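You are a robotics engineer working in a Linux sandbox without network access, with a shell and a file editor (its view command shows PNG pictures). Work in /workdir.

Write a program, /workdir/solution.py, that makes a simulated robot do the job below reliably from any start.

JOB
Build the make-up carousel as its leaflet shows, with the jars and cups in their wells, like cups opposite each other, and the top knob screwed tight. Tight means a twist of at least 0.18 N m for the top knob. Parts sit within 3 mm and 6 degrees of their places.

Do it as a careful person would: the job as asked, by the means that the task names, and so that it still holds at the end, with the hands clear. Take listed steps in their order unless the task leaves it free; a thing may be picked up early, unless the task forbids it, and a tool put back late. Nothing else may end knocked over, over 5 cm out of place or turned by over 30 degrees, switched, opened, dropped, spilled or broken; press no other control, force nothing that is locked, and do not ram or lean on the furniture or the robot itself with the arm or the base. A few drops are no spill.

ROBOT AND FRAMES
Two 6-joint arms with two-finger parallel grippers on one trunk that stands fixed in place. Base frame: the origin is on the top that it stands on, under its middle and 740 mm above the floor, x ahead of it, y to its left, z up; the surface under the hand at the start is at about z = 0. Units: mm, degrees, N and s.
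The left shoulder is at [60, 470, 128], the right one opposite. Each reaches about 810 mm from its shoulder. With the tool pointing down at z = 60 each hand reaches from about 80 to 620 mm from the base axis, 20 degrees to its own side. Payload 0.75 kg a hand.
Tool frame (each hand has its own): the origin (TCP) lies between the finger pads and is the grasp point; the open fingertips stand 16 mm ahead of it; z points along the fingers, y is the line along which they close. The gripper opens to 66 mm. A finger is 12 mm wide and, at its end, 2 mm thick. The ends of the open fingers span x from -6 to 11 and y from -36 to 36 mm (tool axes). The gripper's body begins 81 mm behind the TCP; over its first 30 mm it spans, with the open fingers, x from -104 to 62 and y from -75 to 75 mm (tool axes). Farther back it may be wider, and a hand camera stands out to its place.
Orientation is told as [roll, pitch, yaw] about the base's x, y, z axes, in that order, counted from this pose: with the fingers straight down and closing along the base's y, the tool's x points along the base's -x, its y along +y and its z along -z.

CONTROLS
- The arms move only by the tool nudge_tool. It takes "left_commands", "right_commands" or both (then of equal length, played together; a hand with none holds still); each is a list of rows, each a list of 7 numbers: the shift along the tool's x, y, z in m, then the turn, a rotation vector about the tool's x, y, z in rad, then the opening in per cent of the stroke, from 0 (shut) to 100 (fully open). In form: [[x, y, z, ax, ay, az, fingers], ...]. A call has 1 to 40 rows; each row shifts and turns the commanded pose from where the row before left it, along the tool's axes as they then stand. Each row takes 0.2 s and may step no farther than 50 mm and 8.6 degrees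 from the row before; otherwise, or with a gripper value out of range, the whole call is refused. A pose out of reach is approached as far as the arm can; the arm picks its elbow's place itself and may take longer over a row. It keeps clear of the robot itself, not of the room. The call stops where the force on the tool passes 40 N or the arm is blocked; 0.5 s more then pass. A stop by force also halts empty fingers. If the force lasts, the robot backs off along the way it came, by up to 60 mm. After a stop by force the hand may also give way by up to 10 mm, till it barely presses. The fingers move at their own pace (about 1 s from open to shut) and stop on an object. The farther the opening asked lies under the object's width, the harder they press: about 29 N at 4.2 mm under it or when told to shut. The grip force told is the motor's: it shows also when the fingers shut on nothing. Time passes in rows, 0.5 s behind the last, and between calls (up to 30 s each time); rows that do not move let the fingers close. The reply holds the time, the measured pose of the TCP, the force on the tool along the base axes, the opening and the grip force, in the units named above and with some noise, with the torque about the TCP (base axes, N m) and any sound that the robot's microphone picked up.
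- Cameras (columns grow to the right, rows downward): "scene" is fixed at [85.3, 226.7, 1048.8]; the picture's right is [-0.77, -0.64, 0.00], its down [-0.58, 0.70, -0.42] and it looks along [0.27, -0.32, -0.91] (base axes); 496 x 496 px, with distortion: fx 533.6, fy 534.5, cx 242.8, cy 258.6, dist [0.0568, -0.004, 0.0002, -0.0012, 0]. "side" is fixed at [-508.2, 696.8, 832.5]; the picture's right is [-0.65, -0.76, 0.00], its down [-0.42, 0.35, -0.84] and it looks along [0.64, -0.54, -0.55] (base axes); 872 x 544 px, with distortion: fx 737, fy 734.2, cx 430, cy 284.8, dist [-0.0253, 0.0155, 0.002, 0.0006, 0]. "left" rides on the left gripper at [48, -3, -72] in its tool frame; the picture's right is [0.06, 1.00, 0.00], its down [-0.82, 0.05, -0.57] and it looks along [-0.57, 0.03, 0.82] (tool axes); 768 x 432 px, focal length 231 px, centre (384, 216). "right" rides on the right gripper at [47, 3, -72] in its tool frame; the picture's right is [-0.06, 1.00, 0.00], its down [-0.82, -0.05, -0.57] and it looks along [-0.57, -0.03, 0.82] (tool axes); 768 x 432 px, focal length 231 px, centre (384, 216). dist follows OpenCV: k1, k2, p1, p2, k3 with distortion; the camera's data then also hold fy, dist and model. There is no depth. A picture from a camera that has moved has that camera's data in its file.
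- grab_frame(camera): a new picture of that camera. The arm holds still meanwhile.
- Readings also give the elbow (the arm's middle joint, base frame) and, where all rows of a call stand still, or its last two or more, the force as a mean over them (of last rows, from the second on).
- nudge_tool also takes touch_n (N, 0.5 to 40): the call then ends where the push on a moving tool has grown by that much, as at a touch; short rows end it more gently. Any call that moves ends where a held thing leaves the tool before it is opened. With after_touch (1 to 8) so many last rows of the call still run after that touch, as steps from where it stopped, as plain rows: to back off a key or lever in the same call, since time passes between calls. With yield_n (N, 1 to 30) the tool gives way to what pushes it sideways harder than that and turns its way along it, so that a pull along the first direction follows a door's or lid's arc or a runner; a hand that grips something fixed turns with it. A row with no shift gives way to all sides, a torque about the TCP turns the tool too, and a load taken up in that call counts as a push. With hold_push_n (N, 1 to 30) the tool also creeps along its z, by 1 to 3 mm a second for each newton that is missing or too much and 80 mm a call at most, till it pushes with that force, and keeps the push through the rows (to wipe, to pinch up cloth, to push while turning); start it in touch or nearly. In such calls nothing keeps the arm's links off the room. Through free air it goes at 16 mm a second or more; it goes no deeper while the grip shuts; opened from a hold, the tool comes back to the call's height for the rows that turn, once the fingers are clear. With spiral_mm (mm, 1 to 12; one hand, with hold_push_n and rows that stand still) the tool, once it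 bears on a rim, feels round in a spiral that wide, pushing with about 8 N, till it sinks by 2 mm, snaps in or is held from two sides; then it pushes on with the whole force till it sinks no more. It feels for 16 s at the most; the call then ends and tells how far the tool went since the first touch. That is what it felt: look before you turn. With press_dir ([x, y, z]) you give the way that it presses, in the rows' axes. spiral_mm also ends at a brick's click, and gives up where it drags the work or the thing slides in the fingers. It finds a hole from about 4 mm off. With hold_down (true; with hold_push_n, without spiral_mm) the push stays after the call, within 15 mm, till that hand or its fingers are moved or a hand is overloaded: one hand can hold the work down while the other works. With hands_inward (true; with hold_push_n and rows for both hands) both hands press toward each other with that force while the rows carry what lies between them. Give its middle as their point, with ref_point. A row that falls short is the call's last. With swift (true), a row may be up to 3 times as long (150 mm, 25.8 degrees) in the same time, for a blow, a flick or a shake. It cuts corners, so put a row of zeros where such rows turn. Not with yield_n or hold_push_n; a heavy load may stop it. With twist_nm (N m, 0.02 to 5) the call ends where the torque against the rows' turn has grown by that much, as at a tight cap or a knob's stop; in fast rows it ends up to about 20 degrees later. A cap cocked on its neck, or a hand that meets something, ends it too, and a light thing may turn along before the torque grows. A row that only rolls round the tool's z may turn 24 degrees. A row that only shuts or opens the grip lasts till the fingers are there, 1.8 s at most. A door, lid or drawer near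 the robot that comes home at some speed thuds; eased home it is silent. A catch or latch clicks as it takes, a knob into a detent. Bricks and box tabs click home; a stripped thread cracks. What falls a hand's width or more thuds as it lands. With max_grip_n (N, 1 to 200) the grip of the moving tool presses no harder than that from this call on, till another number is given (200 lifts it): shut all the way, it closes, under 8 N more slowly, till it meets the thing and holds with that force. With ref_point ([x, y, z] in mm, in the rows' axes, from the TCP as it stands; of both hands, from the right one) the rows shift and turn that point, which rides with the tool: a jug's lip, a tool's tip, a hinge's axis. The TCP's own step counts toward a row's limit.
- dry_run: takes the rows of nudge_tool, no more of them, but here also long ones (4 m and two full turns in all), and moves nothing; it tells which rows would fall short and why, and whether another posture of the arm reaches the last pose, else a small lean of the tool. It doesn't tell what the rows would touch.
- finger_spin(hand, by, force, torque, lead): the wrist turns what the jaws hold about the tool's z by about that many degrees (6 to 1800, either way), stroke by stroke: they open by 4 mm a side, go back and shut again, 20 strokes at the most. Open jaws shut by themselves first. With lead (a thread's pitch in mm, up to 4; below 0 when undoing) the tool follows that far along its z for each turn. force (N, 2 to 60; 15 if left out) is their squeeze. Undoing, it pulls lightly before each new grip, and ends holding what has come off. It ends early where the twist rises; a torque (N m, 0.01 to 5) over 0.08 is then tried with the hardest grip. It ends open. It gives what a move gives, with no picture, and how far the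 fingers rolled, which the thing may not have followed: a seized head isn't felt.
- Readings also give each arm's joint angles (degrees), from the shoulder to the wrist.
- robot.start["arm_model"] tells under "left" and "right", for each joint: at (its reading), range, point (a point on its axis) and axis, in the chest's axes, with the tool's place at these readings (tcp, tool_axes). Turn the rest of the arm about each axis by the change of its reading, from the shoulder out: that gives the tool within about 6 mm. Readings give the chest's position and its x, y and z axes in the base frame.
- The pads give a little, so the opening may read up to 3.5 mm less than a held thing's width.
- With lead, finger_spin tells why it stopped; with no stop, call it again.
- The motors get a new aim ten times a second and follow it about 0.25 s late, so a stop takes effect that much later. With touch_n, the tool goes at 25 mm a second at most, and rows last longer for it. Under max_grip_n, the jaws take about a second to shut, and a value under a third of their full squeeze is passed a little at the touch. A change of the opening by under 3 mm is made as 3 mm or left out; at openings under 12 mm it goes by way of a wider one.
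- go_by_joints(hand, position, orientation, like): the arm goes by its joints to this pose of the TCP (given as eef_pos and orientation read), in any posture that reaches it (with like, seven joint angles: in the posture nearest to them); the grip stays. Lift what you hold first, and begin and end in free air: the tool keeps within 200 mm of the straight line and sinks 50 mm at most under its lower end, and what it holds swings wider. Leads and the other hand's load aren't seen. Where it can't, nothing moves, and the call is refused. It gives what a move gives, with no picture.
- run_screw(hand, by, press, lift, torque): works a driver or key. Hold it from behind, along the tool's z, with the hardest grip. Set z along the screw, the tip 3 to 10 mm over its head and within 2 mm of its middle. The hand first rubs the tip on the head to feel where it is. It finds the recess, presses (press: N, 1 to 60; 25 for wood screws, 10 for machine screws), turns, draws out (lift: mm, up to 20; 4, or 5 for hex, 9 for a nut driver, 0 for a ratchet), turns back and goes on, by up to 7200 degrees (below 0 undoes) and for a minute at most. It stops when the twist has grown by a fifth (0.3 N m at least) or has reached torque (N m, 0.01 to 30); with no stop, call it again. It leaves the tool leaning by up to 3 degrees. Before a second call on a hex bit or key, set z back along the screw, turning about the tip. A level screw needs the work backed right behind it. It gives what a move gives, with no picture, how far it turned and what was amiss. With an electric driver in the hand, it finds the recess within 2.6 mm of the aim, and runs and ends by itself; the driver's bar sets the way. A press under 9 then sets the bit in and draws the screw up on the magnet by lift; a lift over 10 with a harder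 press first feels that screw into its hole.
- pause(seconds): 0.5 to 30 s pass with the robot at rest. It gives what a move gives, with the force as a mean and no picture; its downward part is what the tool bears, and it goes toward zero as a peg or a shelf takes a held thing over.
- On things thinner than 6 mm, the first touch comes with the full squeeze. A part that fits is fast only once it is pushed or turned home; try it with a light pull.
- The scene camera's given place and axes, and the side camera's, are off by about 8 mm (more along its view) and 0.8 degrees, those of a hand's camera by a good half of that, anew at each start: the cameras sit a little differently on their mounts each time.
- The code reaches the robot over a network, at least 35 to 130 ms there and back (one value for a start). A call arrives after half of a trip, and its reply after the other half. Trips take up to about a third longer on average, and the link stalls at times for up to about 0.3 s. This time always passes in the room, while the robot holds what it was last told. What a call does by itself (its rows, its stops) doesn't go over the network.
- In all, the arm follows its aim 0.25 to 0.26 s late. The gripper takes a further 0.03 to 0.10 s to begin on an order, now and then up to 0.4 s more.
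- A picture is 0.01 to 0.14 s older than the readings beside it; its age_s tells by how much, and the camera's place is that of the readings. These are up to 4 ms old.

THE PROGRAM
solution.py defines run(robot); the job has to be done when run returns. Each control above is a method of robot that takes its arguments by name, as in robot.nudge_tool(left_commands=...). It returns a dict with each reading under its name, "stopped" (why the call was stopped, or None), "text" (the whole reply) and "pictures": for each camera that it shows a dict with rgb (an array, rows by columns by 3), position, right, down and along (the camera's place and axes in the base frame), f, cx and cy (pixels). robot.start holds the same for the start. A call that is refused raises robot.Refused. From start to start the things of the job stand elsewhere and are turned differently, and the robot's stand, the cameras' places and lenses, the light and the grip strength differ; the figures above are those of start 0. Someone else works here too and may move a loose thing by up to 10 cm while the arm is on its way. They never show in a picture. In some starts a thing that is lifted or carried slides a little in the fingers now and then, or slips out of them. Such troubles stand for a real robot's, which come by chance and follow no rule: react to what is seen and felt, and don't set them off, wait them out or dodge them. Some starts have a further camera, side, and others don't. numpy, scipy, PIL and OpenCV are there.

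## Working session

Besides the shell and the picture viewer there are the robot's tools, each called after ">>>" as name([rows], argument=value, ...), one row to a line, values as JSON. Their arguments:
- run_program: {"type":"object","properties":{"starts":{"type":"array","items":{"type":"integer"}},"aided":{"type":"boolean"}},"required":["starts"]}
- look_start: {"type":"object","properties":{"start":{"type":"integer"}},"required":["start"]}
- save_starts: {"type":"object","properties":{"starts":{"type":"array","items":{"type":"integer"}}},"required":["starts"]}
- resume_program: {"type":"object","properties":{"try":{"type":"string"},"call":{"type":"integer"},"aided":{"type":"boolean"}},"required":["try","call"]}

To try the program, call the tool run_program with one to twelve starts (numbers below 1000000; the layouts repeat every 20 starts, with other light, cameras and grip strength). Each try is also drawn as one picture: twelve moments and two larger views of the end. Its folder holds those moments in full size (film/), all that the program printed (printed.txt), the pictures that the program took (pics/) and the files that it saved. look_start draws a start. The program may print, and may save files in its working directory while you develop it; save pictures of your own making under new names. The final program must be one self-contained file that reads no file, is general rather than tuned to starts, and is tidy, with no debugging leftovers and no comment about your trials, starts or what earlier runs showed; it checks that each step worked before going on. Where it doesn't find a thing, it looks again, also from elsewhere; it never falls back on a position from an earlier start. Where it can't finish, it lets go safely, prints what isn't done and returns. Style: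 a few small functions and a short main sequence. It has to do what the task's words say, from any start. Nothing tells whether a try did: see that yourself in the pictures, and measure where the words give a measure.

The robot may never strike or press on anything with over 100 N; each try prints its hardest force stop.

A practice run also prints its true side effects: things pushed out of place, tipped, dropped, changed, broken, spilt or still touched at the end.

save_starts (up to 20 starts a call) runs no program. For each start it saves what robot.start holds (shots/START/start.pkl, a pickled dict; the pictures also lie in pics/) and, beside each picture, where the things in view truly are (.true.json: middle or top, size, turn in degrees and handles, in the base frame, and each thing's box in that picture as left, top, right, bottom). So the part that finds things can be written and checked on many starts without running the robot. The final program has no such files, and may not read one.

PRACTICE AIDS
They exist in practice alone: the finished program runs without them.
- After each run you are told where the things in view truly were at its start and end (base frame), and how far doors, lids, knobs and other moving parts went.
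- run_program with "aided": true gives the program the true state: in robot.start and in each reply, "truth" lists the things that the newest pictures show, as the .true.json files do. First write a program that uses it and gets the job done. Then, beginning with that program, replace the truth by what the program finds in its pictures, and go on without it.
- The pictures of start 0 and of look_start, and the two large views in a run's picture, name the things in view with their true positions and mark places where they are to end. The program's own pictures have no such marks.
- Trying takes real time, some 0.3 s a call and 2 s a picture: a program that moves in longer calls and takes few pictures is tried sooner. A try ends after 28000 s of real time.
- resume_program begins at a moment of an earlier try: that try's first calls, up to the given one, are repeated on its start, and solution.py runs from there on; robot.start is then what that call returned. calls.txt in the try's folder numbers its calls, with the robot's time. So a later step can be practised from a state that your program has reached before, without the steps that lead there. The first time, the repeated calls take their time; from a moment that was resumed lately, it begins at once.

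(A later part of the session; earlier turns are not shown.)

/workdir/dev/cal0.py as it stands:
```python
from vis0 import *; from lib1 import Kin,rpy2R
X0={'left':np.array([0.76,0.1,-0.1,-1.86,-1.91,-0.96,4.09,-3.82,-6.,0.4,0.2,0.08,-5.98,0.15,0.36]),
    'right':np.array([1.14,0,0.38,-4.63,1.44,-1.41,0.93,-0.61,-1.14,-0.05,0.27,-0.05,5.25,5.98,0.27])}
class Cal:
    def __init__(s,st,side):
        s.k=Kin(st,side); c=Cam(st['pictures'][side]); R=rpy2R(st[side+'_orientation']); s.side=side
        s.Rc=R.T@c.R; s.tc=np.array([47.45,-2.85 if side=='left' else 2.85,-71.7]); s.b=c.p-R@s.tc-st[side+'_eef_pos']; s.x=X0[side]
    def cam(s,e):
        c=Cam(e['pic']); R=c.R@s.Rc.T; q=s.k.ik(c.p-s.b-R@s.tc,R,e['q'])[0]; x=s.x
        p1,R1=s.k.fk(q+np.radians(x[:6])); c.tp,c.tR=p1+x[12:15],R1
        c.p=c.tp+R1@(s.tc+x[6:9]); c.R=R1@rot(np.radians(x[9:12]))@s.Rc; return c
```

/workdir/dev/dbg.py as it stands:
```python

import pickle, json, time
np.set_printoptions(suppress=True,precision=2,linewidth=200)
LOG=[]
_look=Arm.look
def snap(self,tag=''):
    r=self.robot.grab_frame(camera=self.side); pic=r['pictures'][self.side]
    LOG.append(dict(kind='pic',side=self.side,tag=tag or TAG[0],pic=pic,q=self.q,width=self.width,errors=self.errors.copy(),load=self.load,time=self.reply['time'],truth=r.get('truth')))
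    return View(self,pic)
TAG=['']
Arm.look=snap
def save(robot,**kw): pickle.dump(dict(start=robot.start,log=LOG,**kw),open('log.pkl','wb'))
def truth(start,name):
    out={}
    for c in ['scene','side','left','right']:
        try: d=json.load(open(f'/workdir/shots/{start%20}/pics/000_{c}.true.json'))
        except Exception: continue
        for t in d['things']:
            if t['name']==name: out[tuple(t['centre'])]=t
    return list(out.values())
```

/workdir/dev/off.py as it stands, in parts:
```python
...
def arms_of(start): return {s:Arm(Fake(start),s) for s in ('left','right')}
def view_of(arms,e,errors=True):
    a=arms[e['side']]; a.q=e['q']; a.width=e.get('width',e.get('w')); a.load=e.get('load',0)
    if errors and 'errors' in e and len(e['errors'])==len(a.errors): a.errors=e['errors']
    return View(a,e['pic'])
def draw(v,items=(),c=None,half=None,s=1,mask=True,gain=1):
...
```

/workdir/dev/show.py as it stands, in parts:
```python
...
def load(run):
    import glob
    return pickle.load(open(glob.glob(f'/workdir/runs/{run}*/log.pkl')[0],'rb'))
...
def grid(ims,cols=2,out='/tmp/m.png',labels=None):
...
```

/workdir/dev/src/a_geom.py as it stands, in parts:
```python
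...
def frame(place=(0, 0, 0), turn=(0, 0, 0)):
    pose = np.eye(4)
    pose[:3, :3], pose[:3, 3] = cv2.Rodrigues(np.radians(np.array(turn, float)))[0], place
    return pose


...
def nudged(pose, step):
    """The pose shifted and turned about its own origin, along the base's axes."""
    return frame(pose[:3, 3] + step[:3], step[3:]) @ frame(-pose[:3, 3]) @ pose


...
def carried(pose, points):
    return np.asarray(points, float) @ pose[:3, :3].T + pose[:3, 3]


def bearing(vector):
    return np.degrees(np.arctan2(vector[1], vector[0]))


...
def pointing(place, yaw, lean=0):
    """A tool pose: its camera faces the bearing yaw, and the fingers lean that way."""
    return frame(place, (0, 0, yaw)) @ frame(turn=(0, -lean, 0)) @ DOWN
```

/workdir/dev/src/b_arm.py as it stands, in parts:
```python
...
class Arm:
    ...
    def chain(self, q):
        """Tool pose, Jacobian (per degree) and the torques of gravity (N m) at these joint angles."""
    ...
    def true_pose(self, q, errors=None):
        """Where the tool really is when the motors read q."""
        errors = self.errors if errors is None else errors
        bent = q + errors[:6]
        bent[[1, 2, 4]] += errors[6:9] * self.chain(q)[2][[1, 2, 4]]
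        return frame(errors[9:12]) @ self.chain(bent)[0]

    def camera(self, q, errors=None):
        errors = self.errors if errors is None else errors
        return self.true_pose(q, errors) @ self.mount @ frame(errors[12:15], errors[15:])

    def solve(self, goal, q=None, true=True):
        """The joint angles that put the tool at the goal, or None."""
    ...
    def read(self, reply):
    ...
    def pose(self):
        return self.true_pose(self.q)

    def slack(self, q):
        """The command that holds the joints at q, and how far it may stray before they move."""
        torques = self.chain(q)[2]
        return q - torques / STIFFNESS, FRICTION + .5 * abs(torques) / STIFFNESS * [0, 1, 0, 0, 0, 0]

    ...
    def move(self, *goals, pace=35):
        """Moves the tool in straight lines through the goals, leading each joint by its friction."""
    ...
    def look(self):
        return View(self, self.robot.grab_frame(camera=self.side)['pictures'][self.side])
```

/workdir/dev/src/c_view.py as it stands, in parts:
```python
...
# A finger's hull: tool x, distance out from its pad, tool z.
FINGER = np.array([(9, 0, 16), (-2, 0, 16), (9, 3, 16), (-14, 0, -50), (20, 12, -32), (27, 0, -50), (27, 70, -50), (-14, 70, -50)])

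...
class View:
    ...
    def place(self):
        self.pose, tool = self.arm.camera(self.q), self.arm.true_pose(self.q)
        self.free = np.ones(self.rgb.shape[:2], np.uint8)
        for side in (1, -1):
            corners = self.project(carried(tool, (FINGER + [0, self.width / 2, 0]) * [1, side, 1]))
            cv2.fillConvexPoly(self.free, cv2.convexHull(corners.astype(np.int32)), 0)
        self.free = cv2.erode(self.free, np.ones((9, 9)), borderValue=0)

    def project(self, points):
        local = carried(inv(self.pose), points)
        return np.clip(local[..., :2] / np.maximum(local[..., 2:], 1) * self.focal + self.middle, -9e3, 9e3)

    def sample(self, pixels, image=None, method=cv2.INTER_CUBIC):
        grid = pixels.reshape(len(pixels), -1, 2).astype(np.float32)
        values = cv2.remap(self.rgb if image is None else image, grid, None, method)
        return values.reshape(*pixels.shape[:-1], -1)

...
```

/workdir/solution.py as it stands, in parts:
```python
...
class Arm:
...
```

```bash
cd /workdir/dev; sed -i 's/(27, 70, -50), (-14, 70, -50)\])/(27, 50, -50), (-14, 0, -90), (-14, 50, -90)])/; s/(-14, 0, -50), (20, 12, -32), (27, 0, -50)/(18, 12, -32), (26, 10, -50)/' src/c_view.py; grep FINGER src/c_view.py | head -1
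cat > mk.sh <<'EOF'
#!/bin/bash
# mk.sh [experiment.py]: solution = sources + debugging aids + experiment
cd /workdir/dev; cat src/*.py dbg.py $1 > ../solution.py; python3 -m py_compile ../solution.py; rm -rf ../__pycache__
EOF
chmod +x mk.sh
cat > e1.py <<'EOF'

def which(robot):
    p=np.array(robot.start['left_eef_pos']); best=None
    for s in range(20):
        st=pickle.load(open(f'/workdir/shots/{s}/start.pkl','rb'))
        d=norm(p-st['left_eef_pos'])+norm(np.array(robot.start['right_eef_pos'])-st['right_eef_pos'])
        if best is None or d<best[0]: best=(d,s)
    return best[1]
def viewing(arm,point,yaw,lean,dist,roll=0):
    T=pointing((0,0,0),yaw,lean)@frame(turn=(roll,0,0)); C=T@arm.mount
    ray=C[:3,:3]@np.array([0,-.45,1]); ray/=norm(ray)
    T[:3,3]=np.array(point)-dist*ray-C[:3,3]; return T
def run(robot):
  s=which(robot); print('layout',s)
  try:
    A={k:Arm(robot,k) for k in ('left','right')}; rng=np.random.default_rng(1)
    home={'left':pointing((260,330,260),150),'right':pointing((260,-330,260),210)}
    for k,a in A.items(): a.move(home[k])
    for k,a in A.items():
        for name,n in (('large tier' if k=='left' else 'small tier',14),('small tier' if k=='left' else 'large tier',3),('carousel foot',4)):
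            c=np.array(truth(s,name)[0]['centre']); c[2]=20; az=bearing(c-a.pivots[1]); done=0
            for i in range(300):
                T=viewing(a,c,az+180+(-140+280*done/max(n-1,1) if n>5 else rng.uniform(-70,70)),rng.uniform(-30,25) if n>5 else rng.uniform(-55,0),rng.uniform(230,330),rng.uniform(-20,20))
                body=carried(T,[(x,y,z) for x in (-104,62) for y in (-75,75) for z in (-81,-130)])
                if T[2,3]<200 or body[:,2].min()<200 or (body[:,0]>530+.4*body[:,2]).any() and body[:,2].min()<300: continue
                q=a.solve(T)
                if q is None or abs(q[3])>60 or q[4]<25 or q[2]<12: continue
                a.move(T); a.look(name); done+=1
                if done==n: break
        a.move(home[k])
    if s==0:
        R,L=A['right'],A['left']
        L.move(pointing((230,110,260),90,-60)); 
        for yaw in (270,180,135):
            R.move(pointing((230,-150,200),yaw)); L.look('hand')
  finally: save(robot)
EOF
./mk.sh e1.py
```

```text
FINGER = np.array([(9, 0, 16), (-2, 0, 16), (9, 3, 16), (18, 12, -32), (26, 10, -50), (27, 50, -50), (-14, 0, -90), (-14, 50, -90)])
```

>>> run_program(starts=[0,1,2])

```text
start 0: the program crashed; ended at 2 s after 2 calls; force stops 0; side effects: none; picture: runs/011_start0/film.png
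truly, at the start (base frame, mm): carousel foot middle [415.0, -115.0, 91.0], turned -16.0 degrees; bearing ring middle [364.0, 297.0, 13.0], turned -159.0 degrees; spacer sleeve middle [482.0, 331.0, 16.0], turned 93.0 degrees; collar middle [272.0, -23.0, 13.0], turned -90.0 degrees; large tier middle [425.0, 140.0, 39.0], turned -90.0 degrees; small tier middle [440.0, -285.0, 29.0], turned -90.0 degrees; divider middle [365.0, -435.0, 31.0], turned -90.0 degrees; powder jar middle [294.0, 40.0, 23.0], turned 21.0 degrees; tall cup middle [290.0, -215.0, 27.0], turned -90.0 degrees; divider middle [410.0, -435.0, 31.0], turned -90.0 degrees; powder jar middle [280.0, 110.0, 23.0], turned -90.0 degrees; low cup middle [283.0, -78.0, 21.0], turned -113.0 degrees; divider middle [455.0, -435.0, 31.0], turned -90.0 degrees; powder jar middle [361.0, 13.0, 23.0], turned -52.0 degrees; tall cup middle [233.0, -485.0, 24.0], turned -35.0 degrees; divider middle [500.0, -435.0, 31.0], turned -90.0 degrees
truly, at the end (base frame, mm): carousel foot middle [415.0, -115.0, 91.0], turned -16.0 degrees; bearing ring middle [364.0, 297.0, 13.0], turned -159.0 degrees; spacer sleeve middle [482.0, 331.0, 16.0], turned 93.0 degrees; collar middle [272.0, -23.0, 13.0], turned -90.0 degrees; large tier middle [425.0, 140.0, 39.0], turned -90.0 degrees; small tier middle [440.0, -285.0, 29.0], turned -90.0 degrees; divider middle [365.0, -435.0, 31.0], turned -90.0 degrees; powder jar middle [294.0, 40.0, 23.0], turned 21.0 degrees; tall cup middle [290.0, -215.0, 27.0], turned -90.0 degrees; divider middle [410.0, -435.0, 31.0], turned -90.0 degrees; powder jar middle [280.0, 110.0, 23.0], turned -90.0 degrees; low cup middle [283.0, -78.0, 21.0], turned -113.0 degrees; divider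 middle [455.0, -435.0, 31.0], turned -90.0 degrees; powder jar middle [361.0, 13.0, 23.0], turned -52.0 degrees; tall cup middle [233.0, -485.0, 24.0], turned -35.0 degrees; divider middle [500.0, -435.0, 31.0], turned -90.0 degrees
layout 0
Traceback (most recent call last):
  File "solution.py", line 364, in run
    for k,a in A.items(): a.move(home[k])
                          ~~~~~~^^^^^^^^^
  File "solution.py", line 180, in move
    raise Trouble(f'the {self.side} arm cannot reach {goal[:3, 3].round()}')
<run_path>.Trouble: the left arm cannot reach [260. 330. 260.]

start 1: the program crashed; ended at 2 s after 2 calls; force stops 0; side effects: none; picture: runs/011_start1/film.png
truly, at the start (base frame, mm): carousel foot middle [390.0, -85.0, 91.0], turned -90.0 degrees; bearing ring middle [170.0, 125.0, 5.0], turned -19.0 degrees; spacer sleeve middle [411.0, 324.0, 16.0], turned 30.0 degrees; collar middle [441.0, 259.0, 13.0], turned 137.0 degrees; large tier middle [425.0, 140.0, 39.0], turned -90.0 degrees; small tier middle [428.0, -301.0, 29.0], turned -4.0 degrees; divider middle [365.0, -435.0, 31.0], turned -90.0 degrees; powder jar middle [289.0, 44.0, 23.0], turned 44.0 degrees; tall cup middle [271.0, -126.0, 27.0], turned 163.0 degrees; divider middle [410.0, -435.0, 31.0], turned -90.0 degrees; powder jar middle [280.0, 110.0, 23.0], turned -90.0 degrees; low cup middle [344.0, -193.0, 21.0], turned 121.0 degrees; divider middle [455.0, -435.0, 31.0], turned -90.0 degrees; powder jar middle [280.0, 175.0, 23.0], turned -90.0 degrees; tall cup middle [251.0, -492.0, 27.0], turned 39.0 degrees; divider middle [500.0, -435.0, 31.0], turned -90.0 degrees
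truly, at the end (base frame, mm): carousel foot middle [390.0, -85.0, 91.0], turned -90.0 degrees; bearing ring middle [170.0, 125.0, 5.0], turned -19.0 degrees; spacer sleeve middle [411.0, 324.0, 16.0], turned 30.0 degrees; collar middle [441.0, 259.0, 13.0], turned 137.0 degrees; large tier middle [425.0, 140.0, 39.0], turned -90.0 degrees; small tier middle [428.0, -301.0, 29.0], turned -4.0 degrees; divider middle [365.0, -435.0, 31.0], turned -90.0 degrees; powder jar middle [289.0, 44.0, 23.0], turned 44.0 degrees; tall cup middle [271.0, -126.0, 27.0], turned 163.0 degrees; divider middle [410.0, -435.0, 31.0], turned -90.0 degrees; powder jar middle [280.0, 110.0, 23.0], turned -90.0 degrees; low cup middle [344.0, -193.0, 21.0], turned 121.0 degrees; divider middle [455.0, -435.0, 31.0], turned -90.0 degrees; powder jar middle [280.0, 175.0, 23.0], turned -90.0 degrees; tall cup middle [251.0, -492.0, 27.0], turned 39.0 degrees; divider middle [500.0, -435.0, 31.0], turned -90.0 degrees
layout 1
Traceback (most recent call last):
  File "solution.py", line 364, in run
    for k,a in A.items(): a.move(home[k])
                          ~~~~~~^^^^^^^^^
  File "solution.py", line 180, in move
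    raise Trouble(f'the {self.side} arm cannot reach {goal[:3, 3].round()}')
<run_path>.Trouble: the left arm cannot reach [260. 330. 260.]

start 2: the program crashed; ended at 2 s after 2 calls; force stops 0; side effects: none; picture: runs/011_start2/film.png
truly, at the start (base frame, mm): carousel foot middle [412.0, 37.0, 91.0], turned -179.0 degrees; bearing ring middle [179.0, 251.0, 5.0], turned -167.0 degrees; spacer sleeve middle [440.0, 419.0, 16.0], turned -111.0 degrees; collar middle [272.0, 105.0, 13.0], turned 170.0 degrees; large tier middle [425.0, 240.0, 39.0], turned -90.0 degrees; small tier middle [440.0, -185.0, 29.0], turned -90.0 degrees; divider middle [365.0, -335.0, 31.0], turned -90.0 degrees; powder jar middle [302.0, -64.0, 23.0], turned -102.0 degrees; tall cup middle [372.0, -79.0, 27.0], turned 154.0 degrees; divider middle [410.0, -335.0, 31.0], turned -90.0 degrees; powder jar middle [279.0, 185.0, 23.0], turned -139.0 degrees; low cup middle [333.0, -184.0, 21.0], turned -106.0 degrees; divider middle [455.0, -335.0, 31.0], turned -90.0 degrees; powder jar middle [280.0, 275.0, 23.0], turned -90.0 degrees; tall cup middle [256.0, -313.0, 27.0], turned -180.0 degrees; divider middle [500.0, -335.0, 31.0], turned -90.0 degrees
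truly, at the end (base frame, mm): carousel foot middle [412.0, 37.0, 91.0], turned -179.0 degrees; bearing ring middle [179.0, 251.0, 5.0], turned -167.0 degrees; spacer sleeve middle [440.0, 419.0, 16.0], turned -111.0 degrees; collar middle [272.0, 105.0, 13.0], turned 170.0 degrees; large tier middle [425.0, 240.0, 39.0], turned -90.0 degrees; small tier middle [440.0, -185.0, 29.0], turned -90.0 degrees; divider middle [365.0, -335.0, 31.0], turned -90.0 degrees; powder jar middle [302.0, -64.0, 23.0], turned -102.0 degrees; tall cup middle [372.0, -79.0, 27.0], turned 154.0 degrees; divider middle [410.0, -335.0, 31.0], turned -90.0 degrees; powder jar middle [279.0, 185.0, 23.0], turned -139.0 degrees; low cup middle [333.0, -184.0, 21.0], turned -106.0 degrees; divider middle [455.0, -335.0, 31.0], turned -90.0 degrees; powder jar middle [280.0, 275.0, 23.0], turned -90.0 degrees; tall cup middle [256.0, -313.0, 27.0], turned -180.0 degrees; divider middle [500.0, -335.0, 31.0], turned -90.0 degrees
layout 2
Traceback (most recent call last):
  File "solution.py", line 364, in run
    for k,a in A.items(): a.move(home[k])
                          ~~~~~~^^^^^^^^^
  File "solution.py", line 180, in move
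    raise Trouble(f'the {self.side} arm cannot reach {goal[:3, 3].round()}')
<run_path>.Trouble: the left arm cannot reach [260. 330. 260.]
```

```bash
cd /workdir/dev; cat >> off.py <<'EOF'
class Kinematic:
    """robot stand-in: follows commands exactly, shows the start pictures"""
    class Refused(Exception): pass
    def __init__(s,n):
        s.start=pickle.load(open(f'/workdir/shots/{n}/start.pkl','rb')); s.r=dict(s.start); s.a=arms_of(s.start); s.T={k:a.reading for k,a in s.a.items()}; s.q={k:a.q for k,a in s.a.items()}; s.calls=0
    def put(s,k,T):
        a=s.a[k]; q=a.solve(T,s.q[k],true=False)
        if q is None: print('cannot follow',k,T[:3,3],s.q[k]); q=s.q[k]
        s.T[k]=T; s.q[k]=q; q=q+(q-a.slack(q)[0]); T=a.chain(q)[0]
        s.r=dict(s.r); s.r[k+'_eef_pos']=T[:3,3]; s.r[k+'_orientation']=Rotation.from_matrix((T@DOWN)[:3,:3]).as_euler('xyz',degrees=True); s.r[k+'_joint angles']=list(np.insert(q,2,0))
    def go_by_joints(s,hand,position,orientation,like):
        s.put(hand,frame(position,Rotation.from_euler('xyz',orientation,degrees=True).as_rotvec(degrees=True))@DOWN); return s.r
    def nudge_tool(s,left_commands=None,right_commands=None,**kw):
        s.calls+=1
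        for k,rows in (('left',left_commands),('right',right_commands)):
            for r in rows or []:
                assert norm(r[:3])<.05 and np.degrees(norm(r[3:6]))<8.6,r
                s.put(k,s.T[k]@frame(np.array(r[:3])*1000,np.degrees(r[3:6]))); s.r['time']+=.2
        s.r['time']+=.5; return s.r
    def grab_frame(s,camera): return dict(pictures={camera:s.start['pictures'][camera]})
EOF
sed -i "s/home={'left':pointing((260,330,260),150),'right':pointing((260,-330,260),210)}/home={'left':pointing((300,330,250),150,-25),'right':pointing((300,-330,250),210,-25)}/" e1.py
cat > dry.py <<'EOF'
import sys,os
from off import *
exec(open('/workdir/dev/'+sys.argv[1]).read()); os.chdir('/tmp')
for n in sys.argv[2:]:
    LOG.clear(); r=Kinematic(int(n)); run(r); print('dry',r.r['time'],r.calls,len(LOG))
EOF
python3 dry.py e1.py 0 1 2; ./mk.sh e1.py
```

```text
layout 0Traceback (most recent call last):
  File "/workdir/dev/dry.py", line 5, in <module>
    LOG.clear(); r=Kinematic(int(n)); run(r); print('dry',r.r['time'],r.calls,len(LOG))
                                      ~~~^^^
  File "<string>", line 18, in run
  File "/workdir/dev/src/b_arm.py", line 119, in move
    raise Trouble(f'the {self.side} arm cannot reach {goal[:3, 3].round()}')
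off.Trouble: the left arm cannot reach [300. 330. 250.]
```

```bash
cd /workdir/dev; python3 -c "
from off import *
r=Kinematic(0); a=r.a['left']
for goal in (pointing((300,330,250),150,-25),pointing((300,330,200),150,-25),pointing((300,330,250),150,25)):
    print(goal.round(2), a.solve(goal))
    waist = bearing(a.pivots[4] - a.pivots[1]) - bearing(goal[:3, 3] - a.pivots[1]); print(waist,a.zero,a.axes[0],a.limits)
"
```

```text
[[  0.78  -0.5    0.37 300.  ]
 [ -0.45  -0.87  -0.21 330.  ]
 [  0.42   0.    -0.91 250.  ]
 [  0.     0.     0.     1.  ]] None
-24.572655672955506 [ 54.85  32.36  43.62   0.01 105.01  54.52] [ 0.  0. -1.] [[-175. -104.    2. -175. -105. -175.]
 [ 175.   70.  178.  175.  126.  175.]]
[[  0.78  -0.5    0.37 300.  ]
 [ -0.45  -0.87  -0.21 330.  ]
 [  0.42   0.    -0.91 200.  ]
 [  0.     0.     0.     1.  ]] None
-24.572655672955506 [ 54.85  32.36  43.62   0.01 105.01  54.52] [ 0.  0. -1.] [[-175. -104.    2. -175. -105. -175.]
 [ 175.   70.  178.  175.  126.  175.]]
[[  0.78  -0.5   -0.37 300.  ]
 [ -0.45  -0.87   0.21 330.  ]
 [ -0.42   0.    -0.91 250.  ]
 [  0.     0.     0.     1.  ]] None
-24.572655672955506 [ 54.85  32.36  43.62   0.01 105.01  54.52] [ 0.  0. -1.] [[-175. -104.    2. -175. -105. -175.]
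 [ 175.   70.  178.  175.  126.  175.]]
```

```bash
cd /workdir/dev; sed -i 's/its camera faces the bearing yaw, and the fingers lean that way/its camera looks toward the bearing yaw, and the fingers lean that way/' src/a_geom.py
sed -i "s/pointing((300,330,250),150,-25)/pointing((300,330,250),-30,25)/; s/pointing((300,-330,250),210,-25)/pointing((300,-330,250),30,25)/; s/az+180+(/az+(/; s/rng.uniform(-30,25) if n>5 else rng.uniform(-55,0)/rng.uniform(-20,30) if n>5 else rng.uniform(0,55)/; s/pointing((230,110,260),90,-60)/pointing((230,90,240),-90,60)/; s/for yaw in (270,180,135)/for yaw in (90,0,-45)/" e1.py; python3 dry.py e1.py 0 1 2; ./mk.sh e1.py
```

```text
layout 0
dry 168.4999999999991 49 43
layout 1
dry 149.80000000000007 44 40
layout 2
dry 165.49999999999932 45 41
```

>>> run_program(starts=[0,1,2])

```text
start 0: the program ran to its end; ended at 179 s after 94 calls; force stops 0; side effects: none; picture: runs/012_start0/film.png
truly, at the start (base frame, mm): carousel foot middle [415.0, -115.0, 91.0], turned -16.0 degrees; bearing ring middle [364.0, 297.0, 13.0], turned -159.0 degrees; spacer sleeve middle [482.0, 331.0, 16.0], turned 93.0 degrees; collar middle [272.0, -23.0, 13.0], turned -90.0 degrees; large tier middle [425.0, 140.0, 39.0], turned -90.0 degrees; small tier middle [440.0, -285.0, 29.0], turned -90.0 degrees; divider middle [365.0, -435.0, 31.0], turned -90.0 degrees; powder jar middle [294.0, 40.0, 23.0], turned 21.0 degrees; tall cup middle [290.0, -215.0, 27.0], turned -90.0 degrees; divider middle [410.0, -435.0, 31.0], turned -90.0 degrees; powder jar middle [280.0, 110.0, 23.0], turned -90.0 degrees; low cup middle [283.0, -78.0, 21.0], turned -113.0 degrees; divider middle [455.0, -435.0, 31.0], turned -90.0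 degrees; powder jar middle [361.0, 13.0, 23.0], turned -52.0 degrees; tall cup middle [233.0, -485.0, 24.0], turned -35.0 degrees; divider middle [500.0, -435.0, 31.0], turned -90.0 degrees
truly, at the end (base frame, mm): carousel foot middle [415.0, -115.0, 91.0], turned -16.0 degrees; bearing ring middle [364.0, 297.0, 13.0], turned -159.0 degrees; spacer sleeve middle [482.0, 331.0, 16.0], turned 93.0 degrees; collar middle [272.0, -23.0, 13.0], turned -90.0 degrees; large tier middle [425.0, 140.0, 39.0], turned -90.0 degrees; small tier middle [440.0, -285.0, 29.0], turned -90.0 degrees; divider middle [365.0, -435.0, 31.0], turned -90.0 degrees; powder jar middle [294.0, 40.0, 23.0], turned 21.0 degrees; tall cup middle [290.0, -215.0, 27.0], turned -90.0 degrees; divider middle [410.0, -435.0, 31.0], turned -90.0 degrees; powder jar middle [280.0, 110.0, 23.0], turned -90.0 degrees; low cup middle [283.0, -78.0, 21.0], turned -113.0 degrees; divider middle [455.0, -435.0, 31.0], turned -90.0 degrees; powder jar middle [361.0, 13.0, 23.0], turned -52.0 degrees; tall cup middle [233.0, -485.0, 24.0], turned -35.0 degrees; divider middle [500.0, -435.0, 31.0], turned -90.0 degrees
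layout 0

start 1: the program ran to its end; ended at 160 s after 86 calls; force stops 0; side effects: none; picture: runs/012_start1/film.png
truly, at the start (base frame, mm): carousel foot middle [390.0, -85.0, 91.0], turned -90.0 degrees; bearing ring middle [170.0, 125.0, 5.0], turned -19.0 degrees; spacer sleeve middle [411.0, 324.0, 16.0], turned 30.0 degrees; collar middle [441.0, 259.0, 13.0], turned 137.0 degrees; large tier middle [425.0, 140.0, 39.0], turned -90.0 degrees; small tier middle [428.0, -301.0, 29.0], turned -4.0 degrees; divider middle [365.0, -435.0, 31.0], turned -90.0 degrees; powder jar middle [289.0, 44.0, 23.0], turned 44.0 degrees; tall cup middle [271.0, -126.0, 27.0], turned 163.0 degrees; divider middle [410.0, -435.0, 31.0], turned -90.0 degrees; powder jar middle [280.0, 110.0, 23.0], turned -90.0 degrees; low cup middle [344.0, -193.0, 21.0], turned 121.0 degrees; divider middle [455.0, -435.0, 31.0], turned -90.0 degrees; powder jar middle [280.0, 175.0, 23.0], turned -90.0 degrees; tall cup middle [251.0, -492.0, 27.0], turned 39.0 degrees; divider middle [500.0, -435.0, 31.0], turned -90.0 degrees
truly, at the end (base frame, mm): carousel foot middle [390.0, -85.0, 91.0], turned -90.0 degrees; bearing ring middle [170.0, 125.0, 5.0], turned -19.0 degrees; spacer sleeve middle [411.0, 324.0, 16.0], turned 30.0 degrees; collar middle [441.0, 259.0, 13.0], turned 137.0 degrees; large tier middle [425.0, 140.0, 39.0], turned -90.0 degrees; small tier middle [428.0, -301.0, 29.0], turned -4.0 degrees; divider middle [365.0, -435.0, 31.0], turned -90.0 degrees; powder jar middle [289.0, 44.0, 23.0], turned 44.0 degrees; tall cup middle [271.0, -126.0, 27.0], turned 163.0 degrees; divider middle [410.0, -435.0, 31.0], turned -90.0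 degrees; powder jar middle [280.0, 110.0, 23.0], turned -90.0 degrees; low cup middle [344.0, -193.0, 21.0], turned 121.0 degrees; divider middle [455.0, -435.0, 31.0], turned -90.0 degrees; powder jar middle [280.0, 175.0, 23.0], turned -90.0 degrees; tall cup middle [251.0, -492.0, 27.0], turned 39.0 degrees; divider middle [500.0, -435.0, 31.0], turned -90.0 degrees
layout 1

start 2: the program ran to its end; ended at 183 s after 88 calls; force stops 0; side effects: none; picture: runs/012_start2/film.png
truly, at the start (base frame, mm): carousel foot middle [412.0, 37.0, 91.0], turned -179.0 degrees; bearing ring middle [179.0, 251.0, 5.0], turned -167.0 degrees; spacer sleeve middle [440.0, 419.0, 16.0], turned -111.0 degrees; collar middle [272.0, 105.0, 13.0], turned 170.0 degrees; large tier middle [425.0, 240.0, 39.0], turned -90.0 degrees; small tier middle [440.0, -185.0, 29.0], turned -90.0 degrees; divider middle [365.0, -335.0, 31.0], turned -90.0 degrees; powder jar middle [302.0, -64.0, 23.0], turned -102.0 degrees; tall cup middle [372.0, -79.0, 27.0], turned 154.0 degrees; divider middle [410.0, -335.0, 31.0], turned -90.0 degrees; powder jar middle [279.0, 185.0, 23.0], turned -139.0 degrees; low cup middle [333.0, -184.0, 21.0], turned -106.0 degrees; divider middle [455.0, -335.0, 31.0], turned -90.0 degrees; powder jar middle [280.0, 275.0, 23.0], turned -90.0 degrees; tall cup middle [256.0, -313.0, 27.0], turned -180.0 degrees; divider middle [500.0, -335.0, 31.0], turned -90.0 degrees
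truly, at the end (base frame, mm): carousel foot middle [456.0, 28.0, 91.0], turned -176.0 degrees; bearing ring middle [179.0, 251.0, 5.0], turned -167.0 degrees; spacer sleeve middle [440.0, 419.0, 16.0], turned -111.0 degrees; collar middle [272.0, 105.0, 13.0], turned 170.0 degrees; large tier middle [425.0, 240.0, 39.0], turned -90.0 degrees; small tier middle [440.0, -185.0, 29.0], turned -90.0 degrees; divider middle [365.0, -335.0, 31.0], turned -90.0 degrees; powder jar middle [302.0, -64.0, 23.0], turned -102.0 degrees; tall cup middle [372.0, -79.0, 27.0], turned 154.0 degrees; divider middle [410.0, -335.0, 31.0], turned -90.0 degrees; powder jar middle [279.0, 185.0, 23.0], turned -139.0 degrees; low cup middle [333.0, -184.0, 21.0], turned -106.0 degrees; divider middle [455.0, -335.0, 31.0], turned -90.0 degrees; powder jar middle [280.0, 275.0, 23.0], turned -90.0 degrees; tall cup middle [256.0, -313.0, 27.0], turned -180.0 degrees; divider middle [500.0, -335.0, 31.0], turned -90.0 degrees
layout 2
```

```bash
cd /workdir/dev; python3 -c "
from off import *
D=load('012_start0'); A=arms_of(D['start'])
E=[e for e in D['log'] if e['tag']=='hand']
grid([draw(view_of(A,e),c=(384,120),half=(200,120),s=1.3,gain=2.2,mask=False) for e in E],3)
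"
```

```text
(no output)
```

View /tmp/m.png

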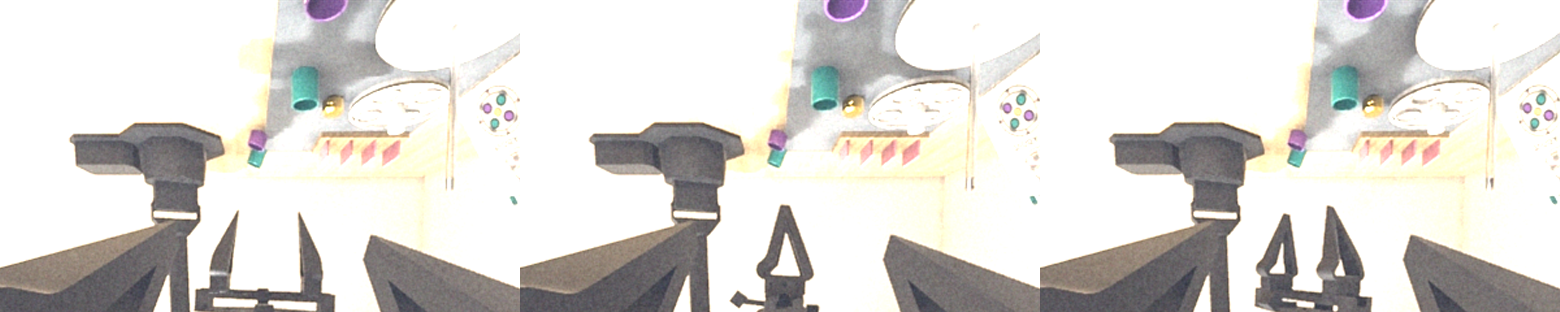

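```bash
cd /workdir/dev; python3 -c "
from off import *
D=load('012_start0'); A=arms_of(D['start'])
from cal0 import X0
for s,a in A.items():
    x=X0[s]; a.errors[:6]=x[:6]; a.errors[9:12]=x[12:]; a.errors[12:15]=a.mount[:3,:3].T@x[6:9]; a.errors[15:]=a.mount[:3,:3].T@x[9:12]
E=[e for e in D['log'] if e['tag']=='hand']; ims=[]
for e,yaw in zip(E[:2],(90,0)):
    v=view_of(A,e,False); T=A['right'].true_pose(A['right'].solve(pointing((230,-150,200),yaw),true=False))
    g=np.arange(-130,130,.4); zz=np.arange(-230,30,.4); U,Z=np.meshgrid(g,zz)
    P=np.stack([U*0,U,Z] if yaw==90 else [U,U*0,Z],-1)
    im=np.clip(v.sample(v.project(carried(T,P)))*2.2,0,255).astype(np.uint8)
    for x in range(-120,130,20): im[::4,int((x+130)/.4)]=(255,0,0); cv2.putText(im,str(x),(int((x+130)/.4),12),0,.4,(0,0,255))
    for z in range(-220,30,20): im[int((z+230)/.4),::4]=(255,0,0); cv2.putText(im,str(z),(0,int((z+230)/.4)),0,.4,(0,0,255))
    ims.append(im)
grid(ims,2)
"
```

```text
(no output)
```

View /tmp/m.png

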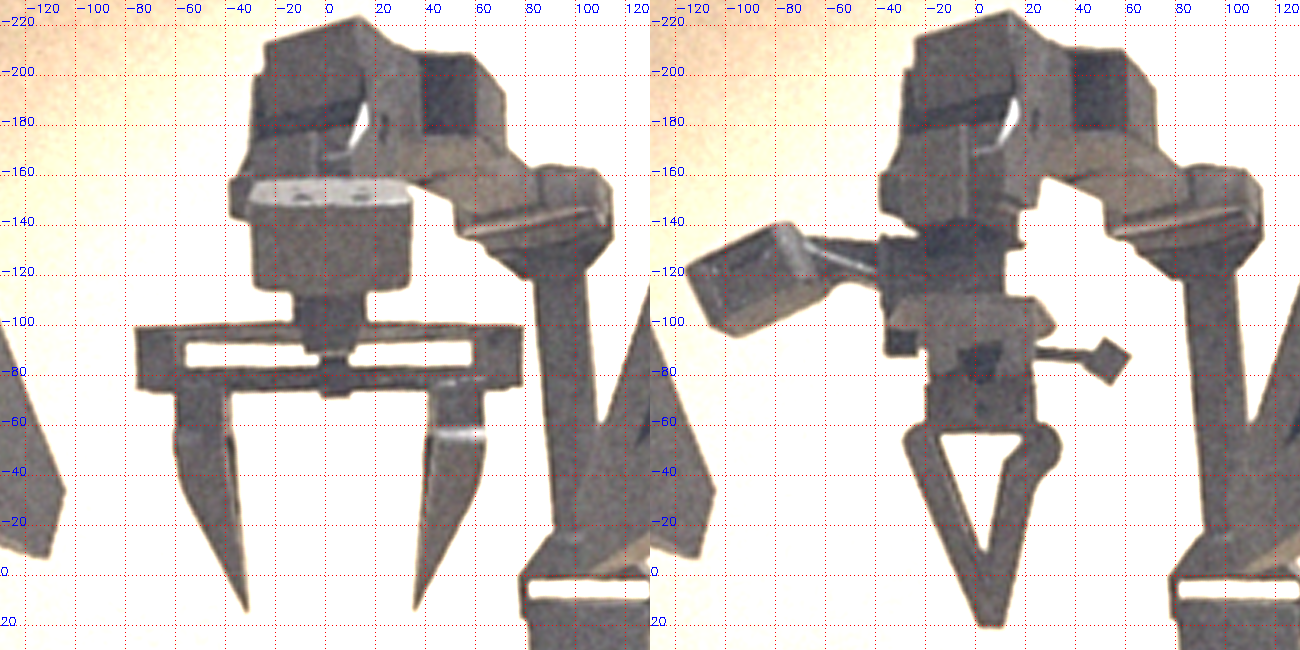

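```bash
cd /workdir/dev; cat > src/d_cal.py <<'EOF'

# ---------------------------------------------------------------- learning the arms' errors

def calibrate(arms, sightings):
    """Fits the arms' errors to sightings (name, fit) of things that stood still. Returns each one's misfit."""
    things = {name: fit.pose for name, fit in sightings}
    floor = np.diag([.25] * 3 + [.08] * 3) ** 2
    records = []
    for name, fit in sightings:
        values, vectors = np.linalg.eigh(fit.information @ inv(np.eye(6) + floor @ fit.information))
        records.append((name, fit.view, inv(fit.view.pose) @ fit.pose, (vectors * np.sqrt(abs(values))).T))
    size = len(ERROR_SPREAD)

    def misfits(x):
        errors = dict(zip(arms, x[:len(arms) * size].reshape(-1, size)))
        poses = {name: frame((east, north, MAT), (0, 0, yaw))
                 for name, (east, north, yaw) in zip(things, x[len(arms) * size:].reshape(-1, 3))}
        rows = [weight @ gap(view.arm.camera(view.q, errors[view.arm]) @ seen, poses[name])
                for name, view, seen, weight in records]
        return np.concatenate(rows + [e / ERROR_SPREAD for e in errors.values()])

    start = np.concatenate([arm.errors for arm in arms] + [[*pose[:2, 3], bearing(pose[:, 0])] for pose in things.values()])
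    result = least_squares(misfits, start, loss='soft_l1', f_scale=2, x_scale='jac', ftol=1e-4, max_nfev=20)
    for arm, errors in zip(arms, result.x[:len(arms) * size].reshape(-1, size)):
        arm.errors = errors
    for (_, fit), (_, view, seen, _) in zip(sightings, records):
        view.place()
        fit.pose = view.pose @ seen
    return norm(result.fun[:6 * len(records)].reshape(-1, 6), axis=1)


MAT = 8
EOF
cat > t6.py <<'EOF'
from off import *
import sys
s=int(sys.argv[1]); D=load(f'012_start{s}'); A=arms_of(D['start']); rng=np.random.default_rng(0)
O={'large tier':LARGE,'small tier':SMALL}; P={}
for n in O: t=truth(s,n)[0]; P[n]=frame((*t['centre'][:2],8),(0,0,t['yaw']))
S=[]; ims=[]
E=[e for e in D['log'] if e['tag'] in O]
cnt={'left':0,'right':0}
for e in E:
    v=view_of(A,e,False); n=e['tag']; k=cnt[e['side']]; t=time.time()
    best=None
    for i in range(60 if k<4 else 12):
        g=nudged(P[n],rng.normal(size=6)*np.array([1,1,.2,.1,.1,.2])*(12 if k<4 else 3)*(i>0))
        f=v.fit(O[n],g,[10,10,8,4,4,5],(10,6,4,2.5,1.5))
        if best is None or f.support>best.support: best=f
        if best.support>.8: break
    print(e['side'],n,i,round(best.support,2),round(best.seen,2),gap(best.pose,P[n]),round(time.time()-t,1),end=' ')
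    ims.append(draw(v,[(O[n],best.pose)],c=P[n][:3,3]+[0,0,20],half=(130,100),s=1,mask=False))
    if best.support>.55:
        S.append((n,best)); cnt[e['side']]+=1
        if k<6 or k%4==0:
            m=calibrate(list(A.values()),S); P[n]=best.pose.copy(); P[n]=frame((*best.pose[:2,3],8),(0,0,bearing(best.pose[:,0]))); print('cal',round(time.time()-t,1),end='')
    print()
m=calibrate(list(A.values()),S); print(m)
for a in A.values(): print(a.errors)
pickle.dump([(n,f.view.arm.side,f.view.q,inv(f.view.pose)@f.pose,f.information) for n,f in S],open(f'/tmp/fits{s}.pkl','wb'))
grid(ims,6)
EOF
python3 t6.py 0
```

```text
left large tier 2 0.86 1.0 [-15.35  -6.7   -0.06  -0.96   2.91   0.92] 0.0 cal 0.3
left large tier 0 0.93 1.0 [ 6.38  0.59 -1.21 -0.56 -0.49 -0.02] 0.0 cal 0.4
left large tier 0 0.86 1.0 [ 0.39 -0.37  0.39 -0.02  0.14  0.01] 0.0 cal 0.4
left large tier 0 0.91 1.0 [-0.13  0.11 -0.17 -0.09 -0.06 -0.05] 0.0 cal 0.3
left large tier 0 0.89 1.0 [ 2.18 -2.03  1.94 -0.33 -0.61  0.02] 0.0 cal 1.1
left large tier 0 0.87 0.98 [-2.85  1.25 -1.25  0.37  0.41  0.05] 0.0 cal 0.7
left large tier 0 0.93 1.0 [ 3.1  -2.33  2.38 -0.02  0.36  0.1 ] 0.0 
left large tier 0 0.9 1.0 [ 1.54 -1.56  0.83 -0.03  0.34  0.35] 0.0 
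left large tier 0 0.89 0.97 [-0.24 -0.2  -1.01 -0.01  0.43  0.03] 0.0 cal 1.7
left large tier 0 0.89 1.0 [ 0.13 -0.32 -0.08 -0.03  0.   -0.12] 0.0 
left large tier 0 0.89 1.0 [ 0.47 -0.28 -0.04  0.02 -0.19  0.11] 0.0 
left large tier 0 0.87 0.99 [-0.   -0.66 -0.5   0.04  0.1   0.11] 0.0 
left large tier 0 0.88 1.0 [ 0.31  0.02 -0.43  0.12  0.06  0.03] 0.0 cal 1.0
left large tier 0 0.87 1.0 [-0.65 -0.06 -0.11  0.06  0.06  0.14] 0.0 
left small tier 0 0.93 1.0 [-6.11 -4.89 -0.64  0.02 -0.07 -0.71] 0.0 
right small tier 5 0.95 1.0 [-8.01 22.2  -0.29  4.59  0.88 -1.92] 0.1 cal 4.3
right small tier 0 0.95 1.0 [ 0.66 -0.46 -0.22  0.15 -0.02 -0.01] 0.0 cal 2.9
right small tier 0 0.94 1.0 [ 1.92 -0.48  0.68 -0.12 -0.3   0.14] 0.0 cal 3.9
right small tier 0 0.93 1.0 [ 0.79  1.36  0.46  0.27 -0.2  -0.28] 0.0 cal 3.7
right small tier 0 0.92 1.0 [ 0.09 -0.34  0.14  0.03 -0.18  0.1 ] 0.0 cal 2.3
right small tier 0 0.95 1.0 [-0.21  0.19  0.03  0.08  0.04  0.02] 0.0 cal 2.6
right small tier 0 0.94 1.0 [-0.2  -0.37  0.08  0.39 -0.02  0.03] 0.0 
right small tier 0 0.94 1.0 [-0.64 -0.84 -0.07  0.67 -0.1   0.1 ] 0.0 
right small tier 0 0.9 1.0 [-0.41 -1.54 -0.2   0.62 -0.03 -0.01] 0.0 cal 3.5
right small tier 0 0.9 1.0 [-0.25  0.03  0.13  0.54  0.06 -0.03] 0.0 
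right small tier 0 0.94 1.0 [ 0.34  0.57 -0.17  0.38  0.04 -0.19] 0.0 
right small tier 0 0.92 1.0 [ 0.25  0.87  0.02  0.49  0.19 -0.15] 0.0 
right small tier 0 0.92 1.0 [-0.17  0.85  0.27  0.47  0.18 -0.07] 0.0 cal 2.9
right small tier 0 0.91 1.0 [ 0.25  0.12 -0.04  0.24  0.05  0.01] 0.0 
right large tier 0 0.85 1.0 [ 1.15  2.    1.76 -0.42 -0.22  0.44] 0.0 
right large tier 0 0.85 1.0 [-1.01  0.48  1.94  0.48 -0.05  0.24] 0.0 
right large tier 0 0.85 1.0 [-0.97  0.61  1.75  0.37 -0.06  0.35] 0.0 cal 3.9
[ 1.34  1.41  0.64  1.02 15.2   2.91  1.83  0.93  1.26  1.04  1.18  2.24  1.57  2.36  1.36  1.35  2.62  2.98  2.58  1.38  1.58  1.44  1.98  2.75  3.74  1.01  1.87  2.46  1.78  7.7   2.64  1.59]
[ 1.56  0.38 -0.36 -1.92 -1.7  -0.82 -0.03 -0.01 -0.02  0.12 -1.91  0.14 -3.75  1.06 -6.42  0.3  -0.37 -0.16]
[ 0.54 -0.1   0.11 -4.34  1.88 -1.37  0.02 -0.02  0.03 -0.12  1.91 -2.51  0.69  1.17 -1.98  0.41  0.   -0.07]
```

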